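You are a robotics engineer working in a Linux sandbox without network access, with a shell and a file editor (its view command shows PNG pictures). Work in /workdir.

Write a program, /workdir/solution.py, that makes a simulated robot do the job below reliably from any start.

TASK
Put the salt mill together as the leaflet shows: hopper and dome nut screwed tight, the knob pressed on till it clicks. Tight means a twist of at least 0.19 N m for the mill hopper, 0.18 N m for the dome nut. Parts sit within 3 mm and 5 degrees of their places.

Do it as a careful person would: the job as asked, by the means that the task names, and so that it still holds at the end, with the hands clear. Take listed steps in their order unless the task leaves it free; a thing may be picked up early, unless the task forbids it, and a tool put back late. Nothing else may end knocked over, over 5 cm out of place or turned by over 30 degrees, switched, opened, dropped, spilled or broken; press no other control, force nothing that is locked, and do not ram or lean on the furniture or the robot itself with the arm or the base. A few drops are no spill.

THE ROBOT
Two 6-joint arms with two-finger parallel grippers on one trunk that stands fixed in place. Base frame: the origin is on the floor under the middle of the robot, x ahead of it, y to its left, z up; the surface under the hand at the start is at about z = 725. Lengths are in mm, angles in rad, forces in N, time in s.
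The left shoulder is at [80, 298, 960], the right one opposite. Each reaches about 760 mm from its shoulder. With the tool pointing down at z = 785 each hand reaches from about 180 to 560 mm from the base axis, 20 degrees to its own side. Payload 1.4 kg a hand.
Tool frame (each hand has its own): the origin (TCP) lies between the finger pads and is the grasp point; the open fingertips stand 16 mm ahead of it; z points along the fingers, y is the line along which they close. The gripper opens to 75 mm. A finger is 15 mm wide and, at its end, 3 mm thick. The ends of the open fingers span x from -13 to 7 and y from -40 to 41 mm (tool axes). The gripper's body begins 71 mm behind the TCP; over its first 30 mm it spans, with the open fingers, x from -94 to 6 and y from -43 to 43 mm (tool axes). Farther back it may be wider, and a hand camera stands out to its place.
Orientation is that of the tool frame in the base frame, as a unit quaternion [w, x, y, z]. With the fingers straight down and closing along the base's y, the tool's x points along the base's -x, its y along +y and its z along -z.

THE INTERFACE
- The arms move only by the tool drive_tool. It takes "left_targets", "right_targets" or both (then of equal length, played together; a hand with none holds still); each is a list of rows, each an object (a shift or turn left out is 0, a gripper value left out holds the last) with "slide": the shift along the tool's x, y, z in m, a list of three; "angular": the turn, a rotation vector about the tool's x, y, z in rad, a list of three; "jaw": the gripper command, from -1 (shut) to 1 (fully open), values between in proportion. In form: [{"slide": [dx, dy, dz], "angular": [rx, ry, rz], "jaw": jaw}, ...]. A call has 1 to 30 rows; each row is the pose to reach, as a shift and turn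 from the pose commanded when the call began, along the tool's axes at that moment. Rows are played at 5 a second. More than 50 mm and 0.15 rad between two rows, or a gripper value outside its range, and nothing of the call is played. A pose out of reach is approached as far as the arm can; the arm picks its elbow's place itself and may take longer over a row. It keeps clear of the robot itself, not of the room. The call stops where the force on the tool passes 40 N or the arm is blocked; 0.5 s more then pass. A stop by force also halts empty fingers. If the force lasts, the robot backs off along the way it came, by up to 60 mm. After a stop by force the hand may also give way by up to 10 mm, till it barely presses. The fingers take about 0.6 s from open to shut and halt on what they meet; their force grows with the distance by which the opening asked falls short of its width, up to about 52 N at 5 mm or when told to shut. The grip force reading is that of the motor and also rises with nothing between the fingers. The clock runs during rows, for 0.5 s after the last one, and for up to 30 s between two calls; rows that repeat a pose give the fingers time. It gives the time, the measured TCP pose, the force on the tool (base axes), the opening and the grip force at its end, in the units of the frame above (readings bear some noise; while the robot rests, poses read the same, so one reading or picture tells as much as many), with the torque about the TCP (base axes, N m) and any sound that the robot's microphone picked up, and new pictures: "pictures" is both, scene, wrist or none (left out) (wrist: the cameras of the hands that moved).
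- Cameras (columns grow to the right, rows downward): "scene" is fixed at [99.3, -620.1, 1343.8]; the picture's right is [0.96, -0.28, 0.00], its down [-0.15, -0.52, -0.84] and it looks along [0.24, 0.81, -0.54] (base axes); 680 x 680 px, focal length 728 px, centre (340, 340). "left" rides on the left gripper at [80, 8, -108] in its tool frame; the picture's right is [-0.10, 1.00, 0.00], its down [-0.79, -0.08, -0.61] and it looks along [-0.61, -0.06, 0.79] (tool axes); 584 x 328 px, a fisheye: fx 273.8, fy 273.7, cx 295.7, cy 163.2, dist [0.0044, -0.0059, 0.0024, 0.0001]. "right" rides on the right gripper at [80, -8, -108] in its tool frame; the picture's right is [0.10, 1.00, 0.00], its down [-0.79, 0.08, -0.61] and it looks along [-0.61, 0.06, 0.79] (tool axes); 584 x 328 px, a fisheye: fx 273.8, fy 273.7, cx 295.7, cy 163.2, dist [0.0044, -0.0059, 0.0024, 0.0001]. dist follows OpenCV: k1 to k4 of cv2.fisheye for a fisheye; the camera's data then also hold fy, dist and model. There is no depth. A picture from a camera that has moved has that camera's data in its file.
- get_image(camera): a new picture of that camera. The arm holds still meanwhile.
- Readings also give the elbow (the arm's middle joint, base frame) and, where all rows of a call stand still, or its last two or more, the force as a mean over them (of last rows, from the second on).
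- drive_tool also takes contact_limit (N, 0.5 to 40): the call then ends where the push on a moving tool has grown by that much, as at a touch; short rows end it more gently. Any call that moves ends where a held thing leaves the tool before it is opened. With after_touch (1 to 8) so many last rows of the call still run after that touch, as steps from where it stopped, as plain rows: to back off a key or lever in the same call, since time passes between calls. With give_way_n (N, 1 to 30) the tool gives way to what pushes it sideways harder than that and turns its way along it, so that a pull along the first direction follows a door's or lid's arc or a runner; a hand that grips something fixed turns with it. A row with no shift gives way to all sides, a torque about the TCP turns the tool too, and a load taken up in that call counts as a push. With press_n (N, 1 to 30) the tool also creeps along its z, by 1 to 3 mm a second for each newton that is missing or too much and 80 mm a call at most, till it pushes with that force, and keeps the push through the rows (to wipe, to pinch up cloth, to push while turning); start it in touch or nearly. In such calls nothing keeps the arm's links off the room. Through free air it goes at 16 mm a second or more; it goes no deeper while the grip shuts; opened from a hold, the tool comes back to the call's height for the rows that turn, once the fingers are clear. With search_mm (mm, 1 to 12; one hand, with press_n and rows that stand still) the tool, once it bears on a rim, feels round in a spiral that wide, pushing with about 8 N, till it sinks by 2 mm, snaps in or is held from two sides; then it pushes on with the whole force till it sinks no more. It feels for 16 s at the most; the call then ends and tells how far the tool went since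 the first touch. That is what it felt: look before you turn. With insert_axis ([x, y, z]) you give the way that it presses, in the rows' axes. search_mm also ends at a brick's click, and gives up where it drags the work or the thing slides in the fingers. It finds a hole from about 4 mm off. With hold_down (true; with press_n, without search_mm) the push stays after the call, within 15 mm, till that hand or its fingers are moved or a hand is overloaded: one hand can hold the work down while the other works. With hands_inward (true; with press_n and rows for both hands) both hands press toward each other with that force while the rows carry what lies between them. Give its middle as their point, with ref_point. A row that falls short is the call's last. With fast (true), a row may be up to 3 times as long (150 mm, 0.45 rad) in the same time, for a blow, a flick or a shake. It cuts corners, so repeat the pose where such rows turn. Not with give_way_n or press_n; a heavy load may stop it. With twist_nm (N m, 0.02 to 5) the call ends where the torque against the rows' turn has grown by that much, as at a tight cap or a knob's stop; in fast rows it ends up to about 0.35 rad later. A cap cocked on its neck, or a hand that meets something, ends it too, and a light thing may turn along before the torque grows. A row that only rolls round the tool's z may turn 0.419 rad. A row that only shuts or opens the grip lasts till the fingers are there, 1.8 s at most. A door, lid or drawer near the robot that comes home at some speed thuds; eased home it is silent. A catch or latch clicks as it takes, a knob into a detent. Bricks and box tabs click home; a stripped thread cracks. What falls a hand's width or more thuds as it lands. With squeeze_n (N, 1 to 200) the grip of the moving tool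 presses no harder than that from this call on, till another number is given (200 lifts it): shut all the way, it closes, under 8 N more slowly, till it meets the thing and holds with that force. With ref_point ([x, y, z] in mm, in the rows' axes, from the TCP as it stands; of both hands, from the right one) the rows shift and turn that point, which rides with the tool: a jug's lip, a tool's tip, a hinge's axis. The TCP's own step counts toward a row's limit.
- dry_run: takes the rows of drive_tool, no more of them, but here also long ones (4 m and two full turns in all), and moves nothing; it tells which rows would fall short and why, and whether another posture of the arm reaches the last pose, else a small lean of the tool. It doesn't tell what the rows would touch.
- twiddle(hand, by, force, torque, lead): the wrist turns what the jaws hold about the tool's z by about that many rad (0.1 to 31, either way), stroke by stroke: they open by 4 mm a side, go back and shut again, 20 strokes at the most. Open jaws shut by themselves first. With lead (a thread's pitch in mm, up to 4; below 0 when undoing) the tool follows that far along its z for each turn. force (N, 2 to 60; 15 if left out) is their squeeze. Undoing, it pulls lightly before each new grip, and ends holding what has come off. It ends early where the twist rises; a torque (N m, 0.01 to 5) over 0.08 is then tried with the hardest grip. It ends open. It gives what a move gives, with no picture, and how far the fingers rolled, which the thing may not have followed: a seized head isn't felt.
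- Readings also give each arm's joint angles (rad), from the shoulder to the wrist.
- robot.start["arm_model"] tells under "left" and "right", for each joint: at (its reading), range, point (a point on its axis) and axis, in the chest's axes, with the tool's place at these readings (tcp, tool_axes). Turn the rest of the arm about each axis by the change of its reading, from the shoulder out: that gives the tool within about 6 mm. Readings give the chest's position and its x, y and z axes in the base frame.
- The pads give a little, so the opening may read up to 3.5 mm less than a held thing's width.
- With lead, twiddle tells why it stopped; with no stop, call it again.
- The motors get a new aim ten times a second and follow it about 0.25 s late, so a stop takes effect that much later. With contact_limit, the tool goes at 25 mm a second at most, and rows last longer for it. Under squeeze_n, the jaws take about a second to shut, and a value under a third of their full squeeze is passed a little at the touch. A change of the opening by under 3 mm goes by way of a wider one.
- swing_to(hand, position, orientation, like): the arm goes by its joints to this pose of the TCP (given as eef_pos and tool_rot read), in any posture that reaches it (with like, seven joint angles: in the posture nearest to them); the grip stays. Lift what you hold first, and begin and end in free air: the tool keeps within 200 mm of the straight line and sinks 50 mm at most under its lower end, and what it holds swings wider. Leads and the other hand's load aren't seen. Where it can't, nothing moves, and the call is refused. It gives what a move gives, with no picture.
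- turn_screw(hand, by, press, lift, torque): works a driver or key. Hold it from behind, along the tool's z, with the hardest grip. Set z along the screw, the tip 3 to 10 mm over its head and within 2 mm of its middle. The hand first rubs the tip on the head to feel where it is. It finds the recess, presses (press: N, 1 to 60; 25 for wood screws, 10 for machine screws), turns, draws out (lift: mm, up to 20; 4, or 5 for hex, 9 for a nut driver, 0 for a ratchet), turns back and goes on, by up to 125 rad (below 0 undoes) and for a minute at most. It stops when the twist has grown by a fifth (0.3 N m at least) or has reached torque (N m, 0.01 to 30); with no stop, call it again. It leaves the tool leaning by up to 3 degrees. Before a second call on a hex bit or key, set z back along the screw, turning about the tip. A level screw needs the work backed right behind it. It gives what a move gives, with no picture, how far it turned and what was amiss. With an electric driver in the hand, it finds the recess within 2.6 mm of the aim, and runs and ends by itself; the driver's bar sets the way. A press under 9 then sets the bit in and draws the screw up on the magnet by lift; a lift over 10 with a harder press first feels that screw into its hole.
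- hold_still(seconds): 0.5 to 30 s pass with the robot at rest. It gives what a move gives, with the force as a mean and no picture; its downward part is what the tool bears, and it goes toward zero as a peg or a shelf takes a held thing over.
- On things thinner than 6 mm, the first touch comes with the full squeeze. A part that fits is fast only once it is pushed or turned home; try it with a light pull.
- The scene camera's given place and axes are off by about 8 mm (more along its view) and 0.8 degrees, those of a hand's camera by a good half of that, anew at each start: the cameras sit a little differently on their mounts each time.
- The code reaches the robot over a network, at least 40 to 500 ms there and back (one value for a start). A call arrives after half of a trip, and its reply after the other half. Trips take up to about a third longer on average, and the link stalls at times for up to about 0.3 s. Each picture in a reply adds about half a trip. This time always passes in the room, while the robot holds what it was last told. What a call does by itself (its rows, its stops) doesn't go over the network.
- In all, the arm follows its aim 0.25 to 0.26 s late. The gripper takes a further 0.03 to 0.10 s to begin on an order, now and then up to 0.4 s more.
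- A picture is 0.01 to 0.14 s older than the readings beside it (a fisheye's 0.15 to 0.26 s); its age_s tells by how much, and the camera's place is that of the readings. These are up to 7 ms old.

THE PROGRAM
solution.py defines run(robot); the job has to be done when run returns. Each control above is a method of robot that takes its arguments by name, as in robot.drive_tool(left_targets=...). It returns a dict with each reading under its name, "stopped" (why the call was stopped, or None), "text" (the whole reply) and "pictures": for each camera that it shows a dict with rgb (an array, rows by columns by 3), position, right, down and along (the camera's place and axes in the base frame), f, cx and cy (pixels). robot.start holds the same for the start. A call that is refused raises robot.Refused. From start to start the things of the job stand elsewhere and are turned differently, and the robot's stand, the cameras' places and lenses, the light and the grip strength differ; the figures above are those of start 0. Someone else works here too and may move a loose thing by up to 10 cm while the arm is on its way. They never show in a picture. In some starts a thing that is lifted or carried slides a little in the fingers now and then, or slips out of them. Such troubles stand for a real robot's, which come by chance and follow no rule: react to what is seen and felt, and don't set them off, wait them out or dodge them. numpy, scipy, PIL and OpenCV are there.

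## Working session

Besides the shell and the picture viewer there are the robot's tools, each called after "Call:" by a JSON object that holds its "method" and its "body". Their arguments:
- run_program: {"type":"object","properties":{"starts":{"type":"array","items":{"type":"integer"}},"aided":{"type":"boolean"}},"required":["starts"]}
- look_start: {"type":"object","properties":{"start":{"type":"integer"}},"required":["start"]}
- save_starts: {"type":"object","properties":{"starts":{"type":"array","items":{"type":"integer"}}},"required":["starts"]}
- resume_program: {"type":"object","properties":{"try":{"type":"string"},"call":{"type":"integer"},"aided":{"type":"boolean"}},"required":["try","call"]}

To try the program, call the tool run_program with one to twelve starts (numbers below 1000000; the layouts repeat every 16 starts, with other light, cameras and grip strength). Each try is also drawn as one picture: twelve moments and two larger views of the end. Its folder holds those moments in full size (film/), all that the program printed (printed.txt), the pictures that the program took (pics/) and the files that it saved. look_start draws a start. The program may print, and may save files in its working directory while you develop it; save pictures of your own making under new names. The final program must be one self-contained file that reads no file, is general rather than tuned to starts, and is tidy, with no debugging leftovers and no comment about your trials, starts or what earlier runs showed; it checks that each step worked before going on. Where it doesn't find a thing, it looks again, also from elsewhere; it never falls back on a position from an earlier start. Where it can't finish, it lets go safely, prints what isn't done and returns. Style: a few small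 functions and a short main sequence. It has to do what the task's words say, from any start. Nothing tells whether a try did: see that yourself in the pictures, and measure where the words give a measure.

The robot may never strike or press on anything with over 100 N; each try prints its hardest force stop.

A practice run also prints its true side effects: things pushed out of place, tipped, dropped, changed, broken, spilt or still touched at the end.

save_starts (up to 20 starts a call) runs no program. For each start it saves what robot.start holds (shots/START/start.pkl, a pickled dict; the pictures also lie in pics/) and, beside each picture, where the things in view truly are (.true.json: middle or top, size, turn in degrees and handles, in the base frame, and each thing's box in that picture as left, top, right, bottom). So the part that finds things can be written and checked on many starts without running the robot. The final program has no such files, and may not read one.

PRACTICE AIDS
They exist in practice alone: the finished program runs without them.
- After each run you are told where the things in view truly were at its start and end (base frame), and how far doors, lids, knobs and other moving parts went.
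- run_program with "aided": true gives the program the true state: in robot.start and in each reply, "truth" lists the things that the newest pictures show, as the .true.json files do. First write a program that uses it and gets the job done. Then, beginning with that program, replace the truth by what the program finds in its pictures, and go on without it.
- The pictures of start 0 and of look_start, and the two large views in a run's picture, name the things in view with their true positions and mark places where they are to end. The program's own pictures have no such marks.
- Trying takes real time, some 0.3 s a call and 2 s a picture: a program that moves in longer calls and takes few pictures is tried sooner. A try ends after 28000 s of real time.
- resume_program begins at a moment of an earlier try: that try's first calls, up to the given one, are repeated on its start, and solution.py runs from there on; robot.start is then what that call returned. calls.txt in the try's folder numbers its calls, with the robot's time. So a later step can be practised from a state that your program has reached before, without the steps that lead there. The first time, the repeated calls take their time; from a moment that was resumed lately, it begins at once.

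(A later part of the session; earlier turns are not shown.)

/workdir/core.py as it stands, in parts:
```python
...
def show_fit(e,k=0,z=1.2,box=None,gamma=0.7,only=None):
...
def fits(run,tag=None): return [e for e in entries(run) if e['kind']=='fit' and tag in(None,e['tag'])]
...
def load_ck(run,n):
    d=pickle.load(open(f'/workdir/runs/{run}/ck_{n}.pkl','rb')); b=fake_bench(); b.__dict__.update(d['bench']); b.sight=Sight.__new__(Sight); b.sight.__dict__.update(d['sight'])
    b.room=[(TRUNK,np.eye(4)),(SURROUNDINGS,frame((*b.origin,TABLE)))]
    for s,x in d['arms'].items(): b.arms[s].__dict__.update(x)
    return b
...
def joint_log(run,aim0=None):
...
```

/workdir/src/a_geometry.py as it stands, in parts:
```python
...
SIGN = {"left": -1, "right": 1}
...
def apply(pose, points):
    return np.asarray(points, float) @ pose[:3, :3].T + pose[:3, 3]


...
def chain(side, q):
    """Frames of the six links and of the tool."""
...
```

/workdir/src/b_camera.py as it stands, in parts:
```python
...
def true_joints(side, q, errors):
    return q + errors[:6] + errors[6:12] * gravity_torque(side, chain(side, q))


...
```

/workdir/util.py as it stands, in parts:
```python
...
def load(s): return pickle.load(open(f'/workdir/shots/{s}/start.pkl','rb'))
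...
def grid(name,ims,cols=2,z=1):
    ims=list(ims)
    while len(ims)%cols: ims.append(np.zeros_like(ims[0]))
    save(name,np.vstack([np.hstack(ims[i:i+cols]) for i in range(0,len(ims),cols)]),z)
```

```bash
cd /workdir; cat dev/rec.py dev/x2.py dev/x5.py core.py util.py
```

```text
import pickle, time, os, sys, traceback, glob, json
np.set_printoptions(precision=1, suppress=True, linewidth=200)
NAMES={'base':'salt mill base','drawer':'mill drawer','burr ring':'burr ring','spindle':'mill spindle','spindle rest':'spindle rest','hopper':'mill hopper','lid':'hopper lid','collar':'thrust collar','crank':'mill crank','dome nut':'dome nut','knob':'crank knob'}
KNOWN={'stopped','text','time_s','chest position','chest axes','truth','pictures','taken'}|{s+'_'+k for s in SIGN for k in ('eef_pos','tool_rot','force','torque','grip_width','grasp_force','joint angles','elbow','mean force')}
class Rec:
    def __init__(s, robot):
        s.robot=robot; s.start=robot.start; s.Refused=robot.Refused; s.n=0; s.t=0; s.truth={}; s.log=open('log.pkl','wb'); s.last=robot.start; s.t0=time.time(); s.state={}
        s.see(robot.start)
    def see(s,r):
        s.t=r.get("time_s",s.t); s.last=r; s.texts=(s.__dict__.get("texts",[])+[r.get("text","")])[-5:]
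        for t in r.get('truth') or []: s.truth[t['name']]=t
    def __getattr__(s,name):
        f=getattr(s.robot,name)
        def call(**kw):
            r=f(**kw); s.see(r); s.n+=1
            s.put(dict(kind='call',n=s.n,name=name,kw=kw,reply={k:v for k,v in r.items() if k!='pictures'}))
            if r.get('stopped'): say('   STOPPED',r['stopped'])
            for k in r:
                if k not in KNOWN and 'joints allow' not in k and not k.startswith('stopped'): say('   EXTRA',k,str(r[k])[:200])
            return r
        return call
    def put(s,x): pickle.dump(x,s.log); s.log.flush()
def key_of(r): return [round(r['time_s'],1)]+[round(x,1) for side in SIGN for x in r[side+'_eef_pos']]
def slim(v): return {k:x for k,x in v.__dict__.items() if k not in ('tones','words','spots','free')}
def say(*a):
    with open('trace.txt','a') as f: print('[%d %.0fs]'%(REC.n,REC.t),*a,file=f)
    if a[0] in('CHECKPOINT',) or a[0].startswith('END'): print('[%d %.0fs]'%(REC.n,REC.t),*a)
def tr(name):
    t=REC.truth.get(NAMES[name]); return 'true(%s y%s t%s z%s)'%(t['centre'][:2],t['yaw'],t['tilt'],t['foot_top_z'][0]) if t else ''
def note(self,tag,names,*rest):
    if tag in('measure','grip','drawer'):
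        views,motion,q=rest
        arm=self.arms[views[0].side]
        poses={n:(views[0].hand@arm.grip if tag=='grip' else self.poses[n]) for n in names}
        p=poses[names[0]]; new=p if tag=='drawer' else motion@p
        REC.put(dict(kind='fit',n=REC.n,tag=tag,names=names,views=[slim(v) for v in views],poses=poses,motion=motion if tag!='drawer' else np.eye(4),q=q,all=dict(self.poses),truth=dict(REC.truth)))
        say('  ',tag,names[0],len(names),'q%.2f'%q,'d',apply(motion,p[:3,3])-p[:3,3],'r',np.degrees(rotvec(motion[:3,:3])),'at',new[:3,3],'%.0f'%np.degrees(heading(new)),'sup',[v.support for v in views],tr(names[0]))
    else: say('  ',tag,names,*[np.round(x,3 if np.abs(x).max()<0.7 else 1).tolist() for x in rest],*[tr(n) for n in names])
Bench.note=note
def checkpoint(b,label,step=None):
    REC.hold_still(seconds=0.5)
    d={k:v for k,v in b.__dict__.items() if k not in('arms','sight','room')}
    d=dict(bench=d,sight=b.sight.__dict__,arms={s:{k:v for k,v in a.__dict__.items() if k!='robot'} for s,a in b.arms.items()},n=REC.n,truth=REC.truth,step=step)
    pickle.dump(d,open('ck_%d.pkl'%REC.n,'wb')); json.dump(key_of(REC.last),open('ck_%d.key'%REC.n,'w'))
    say('CHECKPOINT',label,'call',REC.n,'real %.0f cpu %.0f'%(time.time()-REC.t0,time.process_time()))
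def restore(robot):
    if robot.start['time_s']<1: return Assembly(robot),0
    key=np.array(key_of(robot.start))
    dist,f=min((np.abs(np.array(json.load(open(f)))-key).max(),f) for f in glob.glob('/workdir/runs/*/ck_*.key'))
    d=pickle.load(open(f[:-3]+'pkl','rb')); REC.n=d['n']; REC.truth=d['truth']; say('restored',f,dist)
    b=Assembly.__new__(Assembly); b.__dict__.update(d['bench']); b.sight=Sight.__new__(Sight); b.sight.__dict__.update(d['sight']); b.arms={}
    b.room=[(TRUNK,np.eye(4)),(SURROUNDINGS,frame((*b.origin,TABLE)))]
    for s,x in d['arms'].items():
        a=b.arms[s]=Arm.__new__(Arm); a.sag=np.zeros(6); a.__dict__.update(x); a.robot=robot
    return b,d['step']
def run(robot):
    global REC
    REC=Rec(robot)
    try: main(REC)
    except Exception: say('   ',traceback.format_exc()); print(traceback.format_exc()[-300:])
    say('END real %.0f cpu %.0f'%(time.time()-REC.t0,time.process_time()))
def main(robot):
    b,k=restore(robot)
    steps=[('survey',),('insert_drawer',),('shut_drawer',),('draw_near',),('stack','burr ring'),('stack','spindle'),('stack','hopper')]
    for i in range(k,len(steps)):
        if i and set(SHAPES)-set(b.poses): b.search()
        for attempt in range(3):
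            try: getattr(b,steps[i][0])(*steps[i][1:]); break
            except Trouble as e:
                say('   TROUBLE',e)
                if 'moved' not in str(e): raise
        if i==0:
            for n,p in b.poses.items(): say(n,p[:3,3],'%.0f'%np.degrees(heading(p)),tr(n))
        checkpoint(b,steps[i],i+1)
def main(robot):
    b,k=restore(robot)
    a=b.arms['left']; b.ease(a,75); a.rise(30)
    b.poses['hopper']=upright((*b.poses['base'][:2,3],b.poses['base'][2,3]+71.5))
    b.screw('hopper',72+42,8); checkpoint(b,'hopper tight',8)
    b.stack('lid'); checkpoint(b,'lid',9)
    b.stack('collar'); checkpoint(b,'collar',10)
    arm,hand,watchers=b.offer('crank',[-90,-60,-120],(-35,35))
    short=b.lower(arm,hand(186),186-171)
    checkpoint(b,'crank on tip',10)
    for yaw in list(range(0,-36,-7))+list(range(-28,36,7)):
        z=(arm.pose@arm.grip)[2,3]-b.poses['base'][2,3]
        if z<166: break
        arm.go(hand(z-5,np.radians(yaw)),2,force=-1*UP); say('hex',yaw,z,tr('crank'),tr('spindle'))
    yaw=np.radians(yaw)
    b.note('short',['crank'],b.lower(arm,hand(166,yaw),166-155))
    for y in (20,-20,0):
        try: arm.follow([hand(154,v) for v in np.linspace(yaw,np.radians(y),12)],twist_nm=0.15); yaw=np.radians(y)
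        except Trouble: break
        say('turn',y,tr('crank'),tr('spindle'),tr('collar'))
    b.note('height',['crank'],b.leave(arm,watchers)); checkpoint(b,'crank',11)
    b.stack('dome nut'); checkpoint(b,'nut on',12)
from util import *
import time,sys,glob
exec(''.join(open(f).read() for f in sorted(glob.glob('/workdir/src/[a-y]_*.py'))))
np.set_printoptions(precision=2,suppress=True,linewidth=200)
def draw(v,pts_list,z,box=None,col=(0,255,0),gamma=1.0):
    u0,v0,u1,v1=box or (0,0,584,328)
    im=cv2.warpAffine(v.rgb,np.array([[z,0,-z*u0],[0,z,-z*v0]],float),(int(z*(u1-u0)),int(z*(v1-v0))),flags=cv2.INTER_CUBIC)
    if gamma!=1: im=(255*(im/255)**gamma).astype(np.uint8)
    for P in pts_list:
        for p in (v.pixels(np.asarray(P,float))-[u0,v0])*z: cv2.circle(im,tuple(int(round(x*16)) for x in p),10,col,-1,cv2.LINE_AA,4)
    return im
def side_view(v,c,w,z0,z1,s=5,gamma=0.8):
    "rectify onto the vertical plane through c that faces the camera; grid in mm"
    d=unit(np.r_[c[:2]-v.pose[:2,3],0]); r=np.cross(d,UP)
    a,b=np.meshgrid(np.arange(-w*s,w*s)/s,z1-np.arange((z1-z0)*s)/s)
    P=np.r_[c[:2],0]+a[...,None]*r+b[...,None]*UP; uv=v.pixels(P).astype(np.float32)
    return (255*(cv2.remap(v.rgb,uv[...,0],uv[...,1],cv2.INTER_CUBIC)/255)**gamma).astype(np.uint8)
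def top_view(v,c,w,s=5,yaw=0,gamma=0.8):
    a,b=np.meshgrid(np.arange(-w*s,w*s)/s,np.arange(-w*s,w*s)/s)
    P=apply(upright(c,yaw),np.stack([-b,-a,0*a],-1)); uv=v.pixels(P).astype(np.float32)
    return (255*(cv2.remap(v.rgb,uv[...,0],uv[...,1],cv2.INTER_CUBIC)/255)**gamma).astype(np.uint8)
def plane_view(v,o,ea,eb,a0,a1,b0,b1,s,gamma=0.8,tick=10,lines=False):
    a,b=np.meshgrid(a0+np.arange(int((a1-a0)*s))/s,b1-np.arange(int((b1-b0)*s))/s)
    uv=v.pixels(np.asarray(o,float)+a[...,None]*np.asarray(ea)+b[...,None]*np.asarray(eb)).astype(np.float32)
    im=(255*(cv2.remap(v.rgb,uv[...,0],uv[...,1],cv2.INTER_CUBIC)/255)**gamma).astype(np.uint8)
    A=range(int(np.ceil(a0/tick))*tick,int(a1)+1,tick); B=range(int(np.ceil(b0/tick))*tick,int(b1)+1,tick)
    for x in A:
        for y in B: cv2.circle(im,(int(round((x-a0)*s)),int(round((b1-y)*s))),1,(0,255,0),-1)
        if x%(2*tick)==0: cv2.putText(im,str(x),(int((x-a0)*s)-8,12),0,0.38,(0,0,255))
    for y in B:
        if y%(2*tick)==0: cv2.putText(im,str(y),(2,int((b1-y)*s)+4),0,0.38,(0,0,255))
    return im
NAMES={'base':'salt mill base','drawer':'mill drawer','burr ring':'burr ring','spindle':'mill spindle','spindle rest':'spindle rest','hopper':'mill hopper','lid':'hopper lid','collar':'thrust collar','crank':'mill crank','dome nut':'dome nut','knob':'crank knob'}
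def true_poses(T):
    out={}
    for n,k in NAMES.items():
        if k not in T: continue
        t=T[k]; yaw=np.radians(t['yaw']+(90 if n in('base','drawer') else 0))
        out[n]=upright([*t['centre'][:2],t['foot_top_z'][0]],yaw)@frame({'drawer':(12.5,0,0),'crank':(-32.5,0,0)}.get(n,(0,0,0)))
    return out
def crop(v,shape,pose,others=(),n=200,gamma=0.8):
    P,px,_=outline([(shape,pose)],v,list(others))
    if not len(P): return np.zeros((n,n,3),np.uint8)
    c=(px.max(0)+px.min(0))/2; r=(px.max(0)-px.min(0)).max()/2*1.2+4
    return cv2.resize(draw(v,[P],n/2/r,(c[0]-r,c[1]-r,c[0]+r,c[1]+r),gamma=gamma),(n,n))
def log(run): return pickle.load(open(f'/workdir/runs/{run}/log.pkl','rb'))
def all_truth(D,upto=None):
    T={}
    for r in [D['start']]+[c[2] for c in D['calls'][:upto]]:
        for t in r.get('truth') or []: T[t['name']]=t
    return T
def views_of(D,tags):
    return [View(n['side'],D['calls'][n['call']-1][2]['pictures'][n['side']],n['opening'],n.get('lag',-np.sign(n['aim']-n['q'])*BACKLASH),np.eye(4)) for n in D['notes'] if n['tag'] in tags]
def entries(run):
    out=[]; f=open(f'/workdir/runs/{run}/log.pkl','rb')
    while True:
        try: out.append(pickle.load(f))
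        except EOFError: return out
def fat(d):
    v=View.__new__(View); v.__dict__.update(d); v.tones=cv2.GaussianBlur(np.sqrt(v.rgb.astype(np.float32)+10),(0,0),0.6); v.free=v.free_of_hand(); return v
def show_fit(e,k=0,z=1.2,box=None,gamma=0.7,only=None):
    v=fat(e['views'][k]); th=[(SHAPES[n],e['motion']@p) for n,p in e['poses'].items()]
    oth=[(SHAPES[n],p) for n,p in e['all'].items() if n not in e['poses']]
    P,px,_=outline(th,v,oth)
    if box=='auto' and len(P):
        c=(px.max(0)+px.min(0))/2; r=(px.max(0)-px.min(0)).max()/2*1.25+6; z0=z; z=z0/2/r
        return cv2.resize(draw(v,[P],z,(c[0]-r,c[1]-r,c[0]+r,c[1]+r),gamma=gamma),(z0,z0))
    if box=='auto': return np.zeros((z,z,3),np.uint8)
    return draw(v,[P],z,box,gamma=gamma)
def fits(run,tag=None): return [e for e in entries(run) if e['kind']=='fit' and tag in(None,e['tag'])]
def pics_of(run):
    "views rebuilt from a run's pictures"
    E=[e for e in entries(run) if e['kind']=='call']; out=[]; op={'left':75,'right':75}
    files=[f for f in sorted(glob.glob(f'/workdir/runs/{run}/pics/*.json')) if 'true' not in f and '/000_' not in f]
    for e in E:
        for s in op: op[s]=e['reply'].get(s+'_grip_width',op[s])
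        if e['name']=='get_image':
            f=files[len(out)]; p=json.load(open(f)); p=p.get('camera',p) if isinstance(p.get('camera'),dict) else p; p['rgb']=np.ascontiguousarray(cv2.imread(f[:-4]+'png')[...,::-1])
            out.append((e['n'],e['kw']['camera'],p,op[e['kw']['camera']]))
    return out
def fake_arm(side):
    a=Arm.__new__(Arm); a.side=side; a.stand=np.eye(4); a.errors=USUAL_ERRORS; a.play=np.zeros(6); a.lag=np.zeros(6); a.held=None; a.sag=np.zeros(6); a.opening=75; a.q=joints_for(side,mirrored(side,300,350,1020,0,10,0)); return a
def fake_bench():
    b=Assembly.__new__(Assembly); b.arms={s:fake_arm(s) for s in SIGN}; b.poses={}; b.room=[(TRUNK,np.eye(4))]; b.built=['base']; b.note=lambda *a:None; return b
def survey_of(run):
    views=[View(s,p,op,np.zeros(6),np.eye(4)) for n,s,p,op in pics_of(run)[:22]]
    b=fake_bench(); b.find_base(views); b.origin=b.poses['base'][:2,3]
    return b,views
def load_ck(run,n):
    d=pickle.load(open(f'/workdir/runs/{run}/ck_{n}.pkl','rb')); b=fake_bench(); b.__dict__.update(d['bench']); b.sight=Sight.__new__(Sight); b.sight.__dict__.update(d['sight'])
    b.room=[(TRUNK,np.eye(4)),(SURROUNDINGS,frame((*b.origin,TABLE)))]
    for s,x in d['arms'].items(): b.arms[s].__dict__.update(x)
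    return b
def qof(r,side): return joints_for(side,frame(r[side+'_eef_pos'],Rotation.from_quat(np.roll(r[side+'_tool_rot'],-1)).as_matrix()))
def joint_log(run,aim0=None):
    "per call: n, side, aims (rows), q before, q after"
    aim=dict(aim0 or {}); q={}; out=[]
    for e in entries(run):
        if e['kind']!='call' or 'left_eef_pos' not in e['reply']: continue
        r=e['reply']; new={s:qof(r,s) for s in SIGN}
        if e['name']=='swing_to':
            s=e['kw']['hand']; aim[s]=joints_for(s,frame(e['kw']['position'],Rotation.from_quat(np.roll(e['kw']['orientation'],-1)).as_matrix()))
        for s in SIGN:
            if e['name']=='drive_tool' and s+'_targets' in e['kw'] and s in aim:
                P=chain(s,aim[s])[6]; A=[joints_for(s,P@frame(np.array(w['slide'])*1000,rot(w['angular']))) for w in e['kw'][s+'_targets']]
                out.append(dict(n=e['n'],side=s,aim0=aim[s],aims=np.array(A),q0=q.get(s),q=new[s],t=r['time_s'],e=e)); aim[s]=A[-1]
        q=new
    return out
def edge_score(shape,sets,reach=2):
    "mean edge strength at the outline, slightly smoothed along the normal"
    tot=n=0
    for pose,views,others in sets:
        for v in views:
            P,px,nr=outline([(shape,pose)],v,others)
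            if len(P):
                s=edge_strength(v,px,nr,reach); m=s.shape[1]//2
                tot+=(s[:,m]*0.5+(s[:,m-1]+s[:,m+1])*0.25-0.5*(s[:,0]+s[:,-1])).sum(); n+=len(P)
    return tot/max(n,1)
def tune(make,par,sets,spread,rounds=2,steps=(-2,-1.3,-.8,-.4,0,.4,.8,1.3,2),only=None):
    for r in range(rounds):
        sh=make(**par); qs=[]
        for s in sets:
            m,q=fit([(sh,s[0])],s[1],spread,s[2],s[0][:3,3]); s[0]=m@s[0]; qs.append(q)
        print('round',r,'q',np.round(qs,2),'z',np.round([s[0][2,3] for s in sets],1))
        for k in only or par:
            sc=np.array([edge_score(make(**{**par,k:par[k]+d}),sets) for d in steps]); i=sc.argmax(); d=steps[i]
            if 0<i<len(steps)-1:
                c=np.polyfit(steps[i-1:i+2],sc[i-1:i+2],2); d=-c[1]/2/c[0]
            par[k]=round(par[k]+d,2); print(' %s=%.1f(%.0f)'%(k,par[k],1e3*(sc.max()-np.median(sc))),end='')
        print(); steps=tuple(x*0.6 for x in steps)
    return par
import pickle, json, numpy as np, cv2
def load(s): return pickle.load(open(f'/workdir/shots/{s}/start.pkl','rb'))
def truth(s):
    out={}
    for c in ('scene','left','right'):
        for t in json.load(open(f'/workdir/shots/{s}/pics/000_{c}.true.json'))['things']:
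            out.setdefault(t['name'],t)
    return out
def save(name,rgb,z=1):
    if z!=1: rgb=cv2.resize(rgb,None,fx=z,fy=z,interpolation=cv2.INTER_CUBIC)
    cv2.imwrite(f'/workdir/v/{name}.png',rgb[...,::-1])
def camR(p): return np.array([p['right'],p['down'],p['along']],float).T
def proj(p,X,R=None,t=None):
    R=camR(p) if R is None else R; t=np.array(p['position']) if t is None else t
    c=(np.asarray(X,float)-t)@R
    if p.get('model')=='fisheye':
        r=np.hypot(c[...,0],c[...,1]); th=np.arctan2(r,c[...,2]); k=p['dist']
        d=th*(1+k[0]*th**2+k[1]*th**4+k[2]*th**6+k[3]*th**8)/np.maximum(r,1e-9)
        return np.stack([p['f']*c[...,0]*d+p['cx'],p['fy']*c[...,1]*d+p['cy']],-1)
    return np.stack([p['f']*c[...,0]/c[...,2]+p['cx'],p['f']*c[...,1]/c[...,2]+p['cy']],-1)
def ray(p,uv,R=None):
    R=camR(p) if R is None else R
    uv=np.asarray(uv,float)
    x=(uv[...,0]-p['cx'])/p['f']; y=(uv[...,1]-p['cy'])/p.get('fy',p['f'])
    if p.get('model')=='fisheye':
        d=np.hypot(x,y); th=d.copy(); k=p['dist']
        for _ in range(5): th=d/(1+k[0]*th**2+k[1]*th**4+k[2]*th**6+k[3]*th**8)
        s=np.sin(th)/np.maximum(d,1e-9); c=np.stack([x*s,y*s,np.cos(th)],-1)
    else:
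        c=np.stack([x,y,np.ones_like(x)],-1); c/=np.linalg.norm(c,axis=-1,keepdims=True)
    return c@R.T
def hit(p,uv,z):
    d=ray(p,uv); o=np.array(p['position']); return o+d*((z-o[2])/d[...,2:3])
def plot(name,panels,cols=3,w=450,h=330):
    ims=[]
    for title,series in panels:
        im=np.full((h,w,3),255,np.uint8)
        xs=np.concatenate([s[0] for s in series]); ys=np.concatenate([s[1] for s in series])
        x0,x1,y0,y1=xs.min(),xs.max()+1e-9,ys.min(),ys.max()+1e-9
        for k,s in enumerate(series):
            P=np.stack([15+(np.array(s[0])-x0)/(x1-x0)*(w-30),h-15-(np.array(s[1])-y0)/(y1-y0)*(h-45)],1).astype(np.int32)
            col=[(200,0,0),(0,0,220),(0,150,0),(200,130,0),(150,0,150),(0,150,150)][k%6]
            if len(s)<3: cv2.polylines(im,[P],False,col,1)
            for p in P: cv2.circle(im,tuple(int(v) for v in p),2,col,-1)
        cv2.putText(im,f'{title} x[{x0:.3g},{x1:.3g}] y[{y0:.3g},{y1:.3g}]',(5,15),0,0.45,(0,0,0))
        cv2.rectangle(im,(0,0),(w-1,h-1),(150,150,150)); ims.append(im)
    while len(ims)%cols: ims.append(np.full((h,w,3),255,np.uint8))
    save(name,np.vstack([np.hstack(ims[i:i+cols]) for i in range(0,len(ims),cols)]))
def grid(name,ims,cols=2,z=1):
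    ims=list(ims)
    while len(ims)%cols: ims.append(np.zeros_like(ims[0]))
    save(name,np.vstack([np.hstack(ims[i:i+cols]) for i in range(0,len(ims),cols)]),z)
```

```bash
cd /workdir; cut -c1-200 runs/014_start3/trace.txt | tail -60; ls runs/014_start3 runs/014_start3/pics runs/014_start3/film; ls runs/014_start3/*.png
```

```text
[365 847s] restored /workdir/runs/013_start3/ck_365.key 0.8000000000000682
[368 852s]    strokes ['hopper'] 24.7 -35.3 -95.3 [0.0, 25.0, -0.0] true([473.0, 23.0] y-124.0 t0 z797.0)
[374 869s]    STOPPED stopped in row 3 (left hand): the torque grew by the amount asked; the commanded pose is now the measured one
[375 870s]    stroke ['hopper'] 57.2 true([473.0, 23.0] y-126.0 t0 z797.0)
[383 882s]    torque [] 0.339 -25.6 [-7.6, -4.0, 8.0, -11.2, -44.9, -98.0] [-6.7, -24.2, 19.3, -19.4, -24.1, -42.2]
[384 884s]    torque [] 0.342 -26.4 [-7.7, -3.9, 7.7, -10.6, -45.2, -97.9] [-7.2, -22.4, 15.6, -15.7, -25.7, -41.9]
[385 885s]    torque [] 0.326 -27.1 [-7.8, -3.4, 6.9, -9.6, -45.4, -97.9] [-6.8, -21.7, 14.2, -13.8, -24.3, -40.9]
[386 886s]    torque [] 0.372 -27.5 [-7.8, -3.2, 6.3, -8.9, -45.5, -97.8] [-7.2, -23.4, 17.3, -17.2, -25.3, -45.1]
[390 892s] CHECKPOINT hopper tight call 390 real 71 cpu 3
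[392 899s]    measure lid 1 q0.61 d [ 0.  -0.1 -0.3] r [-0. -0. -0.] at [ 353.4 -101.6  724.3] -0 sup [56] true([363.0, -94.0] y-114.0 t0 z725.0)
[398 907s]    grip lid 1 q0.63 d [ 1.  -0.5 -0.1] r [1.2 0.4 0. ] at [ 354.6 -101.8  724. ] 0 sup [25] true([363.0, -93.0] y-114.0 t0 z725.0)
[402 919s]    measure base 5 q0.58 d [0.5 0.4 0.8] r [-0.   0.   0.2] at [466.2  13.2 725.5] 2 sup [156] true([473.0, 23.0] y-86.0 t0 z725.0)
[402 919s]    measure spindle 1 q0.53 d [-0.2 -0.1  0.2] r [-0.8 -1.1 -0. ] at [467.1  12.9 792.4] -13 sup [156] true([474.0, 23.0] y-103.0 t0 z787.0)
[402 919s]    grip lid 1 q0.76 d [-0.5  0.5 -0.2] r [ 1.2  1.5 -0. ] at [467.   14.4 910.1] 33 sup [156] true([474.0, 25.0] y-82.0 t0 z911.0)
[407 928s]    offered ['lid'] [1.6, -2.6, 2.1] true([470.0, 27.0] y-82.0 t3 z909.0)
[408 928s]    measure base 5 q0.59 d [ 0.2  0.1 -0.2] r [-0.  -0.   0.1] at [466.4  13.2 725.3] 2 sup [178] true([473.0, 23.0] y-86.0 t0 z725.0)
[408 928s]    measure spindle 1 q0.55 d [-0.3  0.7  0.1] r [-0.3 -1.1 -0. ] at [467.1  13.7 792.2] -12 sup [178] true([474.0, 23.0] y-103.0 t0 z787.0)
[408 928s]    grip lid 1 q0.70 d [ 0.   0.1 -0.1] r [ 0.3 -0.2 -0. ] at [464.6  16.  909.4] 32 sup [178] true([470.0, 27.0] y-82.0 t3 z909.0)
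[413 937s]    offered ['lid'] [2.3, -2.4, -0.0] true([467.0, 28.0] y-82.0 t2 z910.0)
[414 939s]    sunk ['lid'] [-0.5, -0.0, 3.1] 0 true([469.0, 26.0] y-82.0 t3 z906.0)
[415 941s]    sunk ['lid'] [-5.0, 4.3, 3.6] 0 true([474.0, 21.0] y-82.0 t4 z905.0)
[416 946s]    sunk ['lid'] [-3.6, 2.2, 3.4] 1.5 true([472.0, 24.0] y-83.0 t4 z905.0)
[417 952s]    sunk ['lid'] [-2.7, 2.6, 3.5] 3.0 true([472.0, 24.0] y-82.0 t5 z905.0)
[418 957s]    sunk ['lid'] [-3.1, 3.5, 2.4] 4.5 true([472.0, 23.0] y-82.0 t4 z905.0)
[418 957s]    short ['lid'] 61.6 true([472.0, 23.0] y-82.0 t4 z905.0)
[422 962s]    measure lid 1 q0.18 d [-0.7  0.5  3.6] r [-0.3  1.1  0. ] at [462.2  15.2 912.5] 32 sup [214] true([468.0, 26.0] y-106.0 t84 z824.0)
[422 962s]    height ['lid'] 183.6 true([468.0, 26.0] y-106.0 t84 z824.0)
[423 964s] CHECKPOINT lid call 423 real 214 cpu 12
[423 964s]     Traceback (most recent call last):
  File "solution.py", line 1440, in run
    try: main(REC)
         ~~~~^^^^^
  File "solution.py", line 1449, in main
    b.stack('collar'); checkpoint(b,'collar',10)
    ~~~~~~~^^^^^^^^^^
  File "solution.py", line 1324, in stack
    arm, hand, watchers = self.offer(name)
                          ~~~~~~~~~~^^^^^^
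  File "solution.py", line 1299, in offer
    arm, goal = self.fetch(name, spun(upright(spot + fits.seat * UP, heading(self.poses["base"])), yaws), fits.over - fits.seat,
                ~~~~~~~~~~^^^^^^^^^^^^^^^^^^^^^^^^^^^^^^^^^^^^^^^^^^^^^^^^^^^^^^^^^^^^^^^^^^^^^^^^^^^^^^^^^^^^^^^^^^^^^^^^^^^^^^
                           [(ELBOW_ROOM, self.poses["base"])], sweep)
                           ^^^^^^^^^^^^^^^^^^^^^^^^^^^^^^^^^^^^^^^^^^
  File "solution.py", line 1133, in fetch
    self.set_aside(name, keep_free, [moved(goal, (hover - 30) * UP) for goal in goals], sweep)
    ~~~~~~~~~~~~~~^^^^^^^^^^^^^^^^^^^^^^^^^^^^^^^^^^^^^^^^^^^^^^^^^^^^^^^^^^^^^^^^^^^^^^^^^^^^
  File "solution.py", line 1114, in set_aside
    raise Trouble(f"there is no way to move the {name}")
<run_path>.Trouble: there is no way to move the collar

[423 964s] END real 226 cpu 23
runs/014_start3:
calls.txt
ck_390.key
ck_390.pkl
ck_423.key
ck_423.pkl
film
film.png
log.pkl
pics
printed.txt
solution.py
trace.txt

runs/014_start3/film:
00_615s.png
01_649s.png
02_684s.png
03_684s.png
04_720s.png
05_761s.png
06_801s.png
07_845s.png
08_891s.png
09_891s.png
10_939s.png
11_964s.png

runs/014_start3/pics:
422_left.json
422_left.png
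444_left.json
444_left.png
450_left.json
450_left.png
454_left.json
454_left.png
460_left.json
460_left.png
475_left.json
475_left.png
runs/014_start3/film.png
```

View /workdir/start0/pics/000_scene.png

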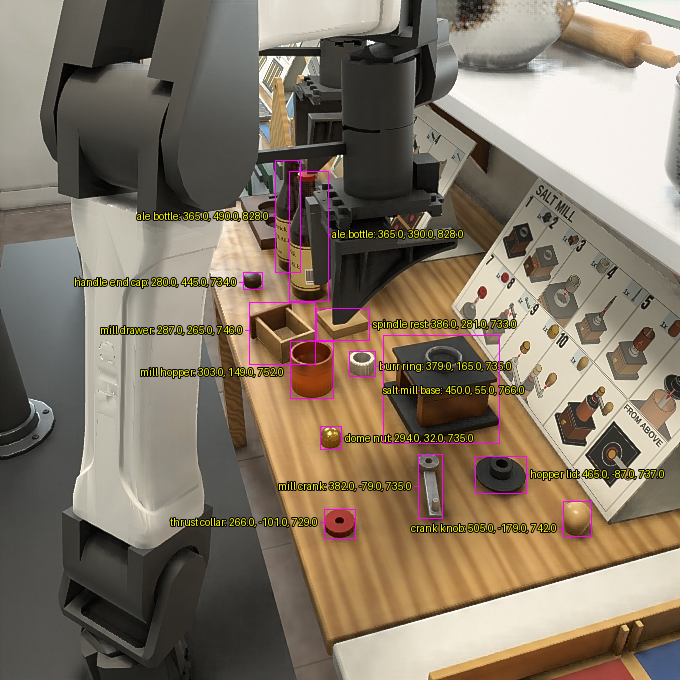

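View /workdir/runs/014_start3/film.png

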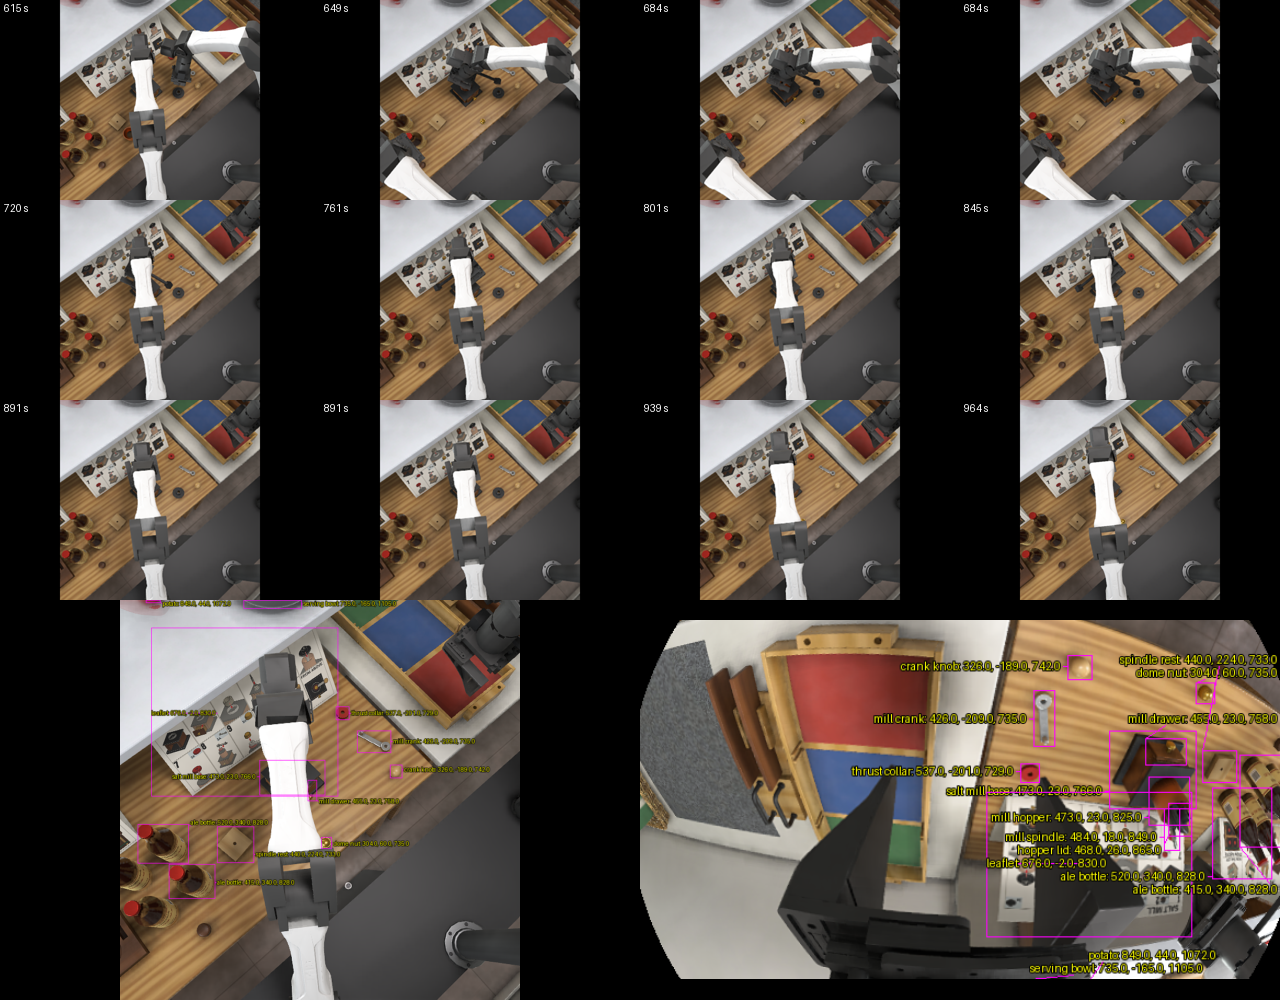

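```bash
cd /workdir; cat > t.py <<'E'
from core import *
F=fits('014_start3')
print([(e['n'],e['tag'],e['names'][0]) for e in F])
ims=[show_fit(F[k],0,1.0) for k in (2,4,7,8)]
grid('a',ims,2,1.3)
E
python3 t.py
```

```text
[(392, 'measure', 'lid'), (398, 'grip', 'lid'), (402, 'measure', 'base'), (402, 'measure', 'spindle'), (402, 'grip', 'lid'), (408, 'measure', 'base'), (408, 'measure', 'spindle'), (408, 'grip', 'lid'), (422, 'measure', 'lid')]
```

View /workdir/v/a.png

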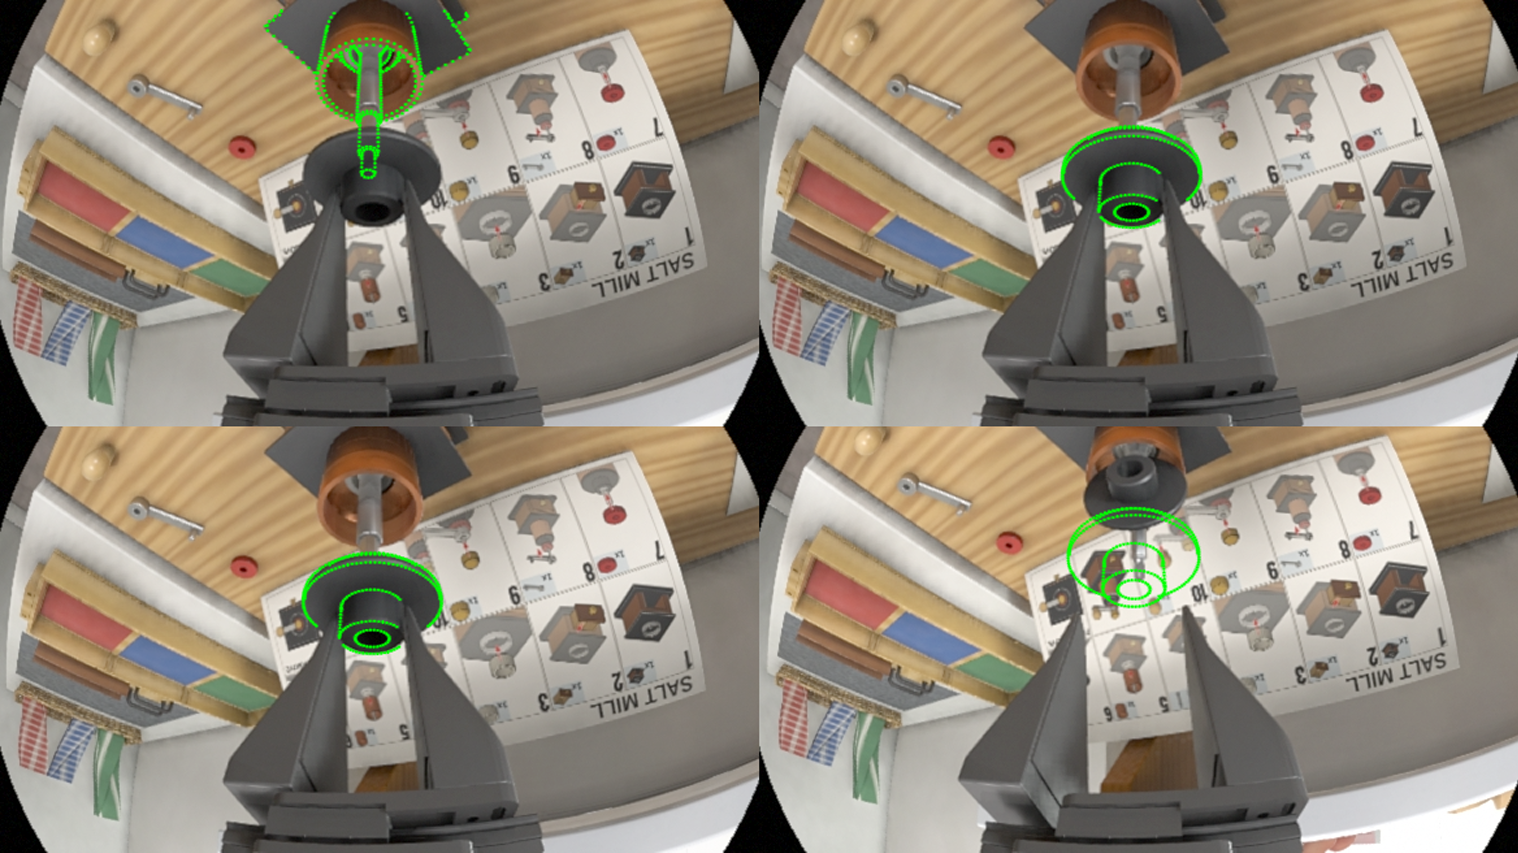

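```bash
cd /workdir; cat dev/x1.py dev/x3.py; cat > t.py <<'E'
from core import *
np.set_printoptions(precision=1,suppress=True,linewidth=220)
d=pickle.load(open('runs/013_start3/ck_365.pkl','rb'))
J=joint_log('014_start3',{s:d['arms'][s]['aim'] for s in SIGN})
b=load_ck('014_start3',390); a=b.arms['left']
for j in J:
    if j['n']<399 or j['n']>418: continue
    T={t['name']:t for t in j['e']['reply'].get('truth') or []}
    t=T.get('hopper lid'); s=T.get('mill spindle')
    P=chain('left',true_joints('left',j['q'],a.errors))[6]; P=a.stand@P
    print(j['n'],len(j['aims']),'daim',(j['aims'][-1]-j['aim0'])*1e3,'dq',(j['q']-j['q0'])*1e3,'lead',(j['aims'][-1]-j['q'])*1e3,apply(P,(0,0,16)),t and (t['centre'],t['tilt']),s and (s['centre'],s['tilt']))
E
python3 t.py
```

```text
def main(robot):
    print(os.getcwd(), os.path.exists('/workdir/G0.pkl'))
    arms={s:Arm(robot,s) for s in SIGN}
    B=np.array([t for t in robot.start['truth'] if t['name']=='salt mill base'][0]['centre'],float) if any(t['name']=='salt mill base' for t in robot.start['truth']) else None
    def park(a): a.go(tool((300,-350*SIGN[a.side],1010),0,10),30)
    def snap(a,tag):
        robot.get_image(camera=a.side); robot.note(tag,side=a.side,opening=a.opening,q=a.q,aim=a.aim)
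    for a in arms.values(): park(a)
    for a in arms.values():
        s=-SIGN[a.side]
        for x,y,z,yaw,pitch,roll in ((330,260,990,-45,20,15),(340,150,985,20,35,0),(330,30,975,0,12,10),(320,60,1040,-25,30,10),(330,170,965,-5,-5,0)):
            a.follow(between(a.pose,tool((x,s*y,z),s*yaw,pitch,s*roll),30),rest=2); snap(a,'p1')
        park(a)
    B=np.array(robot.truth['salt mill base']['centre'],float)
    for a in arms.values():
        s=-SIGN[a.side]
        a.go(tool((B[0]-150,B[1]+s*170,985),0,15),30)
        for x,y,z,yaw,pitch,roll in ((-170,170,900,0,0,0),(-180,30,890,-15,5,10),(-70,60,910,-35,25,0),(-120,120,880,25,40,-10),(-50,190,920,-10,22,15),(-110,180,900,-70,15,0)):
            p=tool((B[0]+x,B[1]+s*y,z),s*yaw,pitch,s*roll)
            a.follow(between(a.pose,p,30),rest=2); snap(a,'p2')
        rng=np.random.default_rng(1)
        for k in range(12):
            g=tool((min(B[0]-50,430)+rng.normal()*12,rng.normal()*20,rng.uniform(890,940)),-s*rng.uniform(20,55),rng.uniform(20,30))
            q0=a.q; tr=a.go(moved(g,(0,0,25))); robot.note('go',side=a.side,q=a.q,aim=a.aim,travel=tr)
            tr=a.go(g,8); e0=a.pose[:3,3]-g[:3,3]; robot.note('go',side=a.side,q=a.q,aim=a.aim,travel=tr); n=len(robot.calls)
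            ok=a.settle(g,(0,0,15)); n=len(robot.calls)-n
            p0=a.pose; tr=a.go(moved(p0,(0,0,-5)),3); e1=a.pose[:3,3]-p0[:3,3]; tr=a.go(moved(p0,(0,0,-15)),3); e2=a.pose[:3,3]-p0[:3,3]
            robot.note('settle',side=a.side,e0=e0,ok=ok,n=n,e1=e1,e2=e2)
        a.go(tool((B[0]-150,B[1]+s*170,985),0,15),30)
        park(a)
def main(robot):
    b,k=restore(robot)
    a=b.arms['left']; b.park(b.arms['right'])
    rng=np.random.default_rng(0); tip=lambda p:apply(p,FINGERTIP)
    for trial in range(5):
        g=tool((400+rng.normal()*15,110+rng.normal()*15,900+rng.normal()*10),-rng.uniform(10,50),rng.uniform(20,30))
        if trial==0: b.travel(a,g)
        for v,(amps,hold) in enumerate(((np.linspace(1.7,0.6,10),1),(np.linspace(1.5,0.7,6),2),(np.linspace(2.2,0.2,14),1))):
            a.go(moved(g,(rng.normal()*5,rng.normal()*5,20)),12); a.go(g,4); out=[tip(a.pose)-tip(g)]
            way=np.sign(a.readings_at(moved(g,5*UP))-a.readings_at(g)); way[[0,4,5]]=[1,-1,1]
            c=np.zeros(6)
            for it in range(3):
                q=a.readings_at(g)
                a.drive([q+c+way*FRICTION*amp*(-1)**i for i,amp in enumerate(amps) for _ in range(hold)]+[q+c])
                e=a.readings_at(g)-a.q; c+=e; out.append(tip(a.pose)-tip(g))
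            say('V',v,*out,'c',(1e3*c).round())
    checkpoint(b,'dither',k)
399 6 daim [  0.  -86.8 -35.   77.    0.    0. ] dq [  0.2 -34.7 -23.2  74.8   3.9   0.1] lead [ -2.2 -35.5 -16.1   7.8   4.2  -7.9] [351.8 -99.2 756.5] ([361.0, -89.0, 755.0], 2) ([474.0, 23.0, 847.0], 0)
400 22 daim [-320.7 -119.1 -458.1  561.2   84.2  246.5] dq [-322.4 -120.  -484.6  583.4   84.3  225.9] lead [ -0.5 -34.6  10.4 -14.4   4.1  12.6] [468.3  14.2 932.6] ([475.0, 26.0, 931.0], 0) ([474.0, 23.0, 847.0], 0)
401 2 daim [ -0.  -11.3  46.6 -38.8 -27.6  -0. ] dq [  0.7  -9.2  46.5 -38.8  -9.7   2.3] lead [ -1.2 -36.8  10.5 -14.4 -13.8  10.3] [467.2  12.4 925.1] ([474.0, 25.0, 923.0], 0) ([474.0, 23.0, 847.0], 0)
403 3 daim [  -0.   -68.2  147.4 -114.6   -3.3  -29. ] dq [   0.1  -78.1  161.9 -120.8   -6.4   -3.1] lead [ -1.2 -26.9  -4.   -8.2 -10.7 -15.6] [463.4  13.8 919.9] ([470.0, 26.0, 918.0], 2) ([474.0, 23.0, 847.0], 0)
404 2 daim [  0.   -3.3 -25.   24.8  20.4  -1.8] dq [ -1.5  -0.9 -10.3  10.7   3.4  -4.2] lead [  0.3 -29.2 -18.7   5.9   6.3 -13.3] [464.1  15.2 923. ] ([470.0, 26.0, 921.0], 2) ([474.0, 23.0, 847.0], 0)
405 2 daim [  3.6  -2.2  -4.1 -19.2   3.4  24.9] dq [-1.1 -9.3  1.5 -7.6 -1.   0.4] lead [  5.1 -22.1 -24.3  -5.7  10.7  11.3] [465.8  14.4 927.4] ([472.0, 26.0, 925.0], 3) ([474.0, 23.0, 847.0], 0)
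406 2 daim [ 2.3 42.9 -5.5 19.2  1.5  2.3] dq [ 1.9  5.2 -7.4  5.5  3.4 -0.7] lead [  5.5  15.6 -22.4   8.    8.9  14.3] [465.8  14.1 926.9] ([472.0, 26.0, 925.0], 3) ([474.0, 23.0, 847.0], 0)
407 2 daim [  2.2   4.   30.4 -19.3   0.    2.7] dq [ 2.3 -1.9 15.1 -4.6 -0.3  1. ] lead [ 5.4 21.5 -7.2 -6.7  9.1 16. ] [463.2  14.4 923.4] ([470.0, 27.0, 922.0], 3) ([474.0, 23.0, 847.0], 0)
409 2 daim [ -1.4 -56.1  33.  -16.9 -33.7   4. ] dq [  0.1  -5.   34.  -22.5 -15.4  11.4] lead [  3.9 -29.6  -8.1  -1.1  -9.2   8.6] [459.5  13.1 916.6] ([467.0, 26.0, 915.0], 2) ([472.0, 23.0, 848.0], 2)
410 2 daim [  0.   -6.4 -25.   24.4  20.4 -22.7] dq [  0.6 -10.7  -9.4   8.7   4.2  -0.7] lead [  3.3 -25.2 -23.7  14.6   6.9 -13.4] [460.1  13.1 924.1] ([467.0, 25.0, 922.0], 3) ([474.0, 23.0, 848.0], 0)
411 2 daim [  0.    0.   -0.  -27.2   5.4  -4.7] dq [ -0.8   1.7 -14.5   3.2   1.  -12. ] lead [  4.2 -26.9  -9.2 -15.8  11.3  -6.2] [462.8  12.6 927.6] ([470.0, 25.0, 926.0], 3) ([474.0, 23.0, 847.0], 0)
412 2 daim [ 0.  45.2 20.4 28.2  2.4 20.2] dq [ 0.7  4.9 -3.2 15.8  0.6  1.7] lead [ 3.5 13.4 14.4 -3.4 13.2 12.4] [459.9  14.3 925.4] ([467.0, 27.0, 924.0], 2) ([474.0, 23.0, 847.0], 0)
413 2 daim [  0.   -0.    8.3 -20.2   1.9   4.7] dq [ 0.5 -0.5  5.5 -1.   5.8  3.9] lead [  3.   13.8  17.1 -22.6   9.2  13.2] [459.4  15.4 923.9] ([467.0, 28.0, 923.0], 2) ([474.0, 23.0, 847.0], 0)
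414 4 daim [  0.    0.   17.8 -26.  -23.6   2.3] dq [ -0.8  -0.1  14.9 -27.9  -5.8   1.7] lead [  3.8  13.9  20.  -20.7  -8.5  13.9] [461.9  12.8 920.9] ([469.0, 26.0, 920.0], 3) ([475.0, 22.0, 848.0], 2)
415 4 daim [  0.   -0.   13.  -12.7  -5.7  -0.6] dq [  0.9  -0.3   7.  -30.1  -3.3   4.4] lead [  2.8  14.2  26.   -3.3 -10.9   8.9] [466.    8.4 920.7] ([474.0, 21.0, 920.0], 4) ([477.0, 20.0, 848.0], 5)
416 23 daim [ -8.3 -35.1   5.7  -0.4  24.5 -27.2] dq [ -5.8  -8.2  10.2   1.1   6.  -11.5] lead [  0.4 -12.6  21.6  -4.9   7.5  -6.9] [466.5  13.6 921.4] ([472.0, 24.0, 920.0], 4) ([476.0, 21.0, 848.0], 4)
417 22 daim [ 9.2 -0.  -0.9  0.8  4.8 27.6] dq [  7.4 -13.   23.9 -19.7   3.1  12.6] lead [ 2.2  0.5 -3.2 15.6  9.3  8.1] [464.1  10.8 921.4] ([472.0, 24.0, 920.0], 5) ([476.0, 21.0, 848.0], 3)
418 22 daim [ -0.   -0.1   0.5  -0.5 -25.5  -0.2] dq [ -1.1  10.9 -20.2  15.6  -6.7   0.9] lead [  3.3 -10.6  17.4  -0.5  -9.5   7.1] [464.2   9.8 921.5] ([472.0, 23.0, 920.0], 4) ([476.0, 20.0, 848.0], 3)
```

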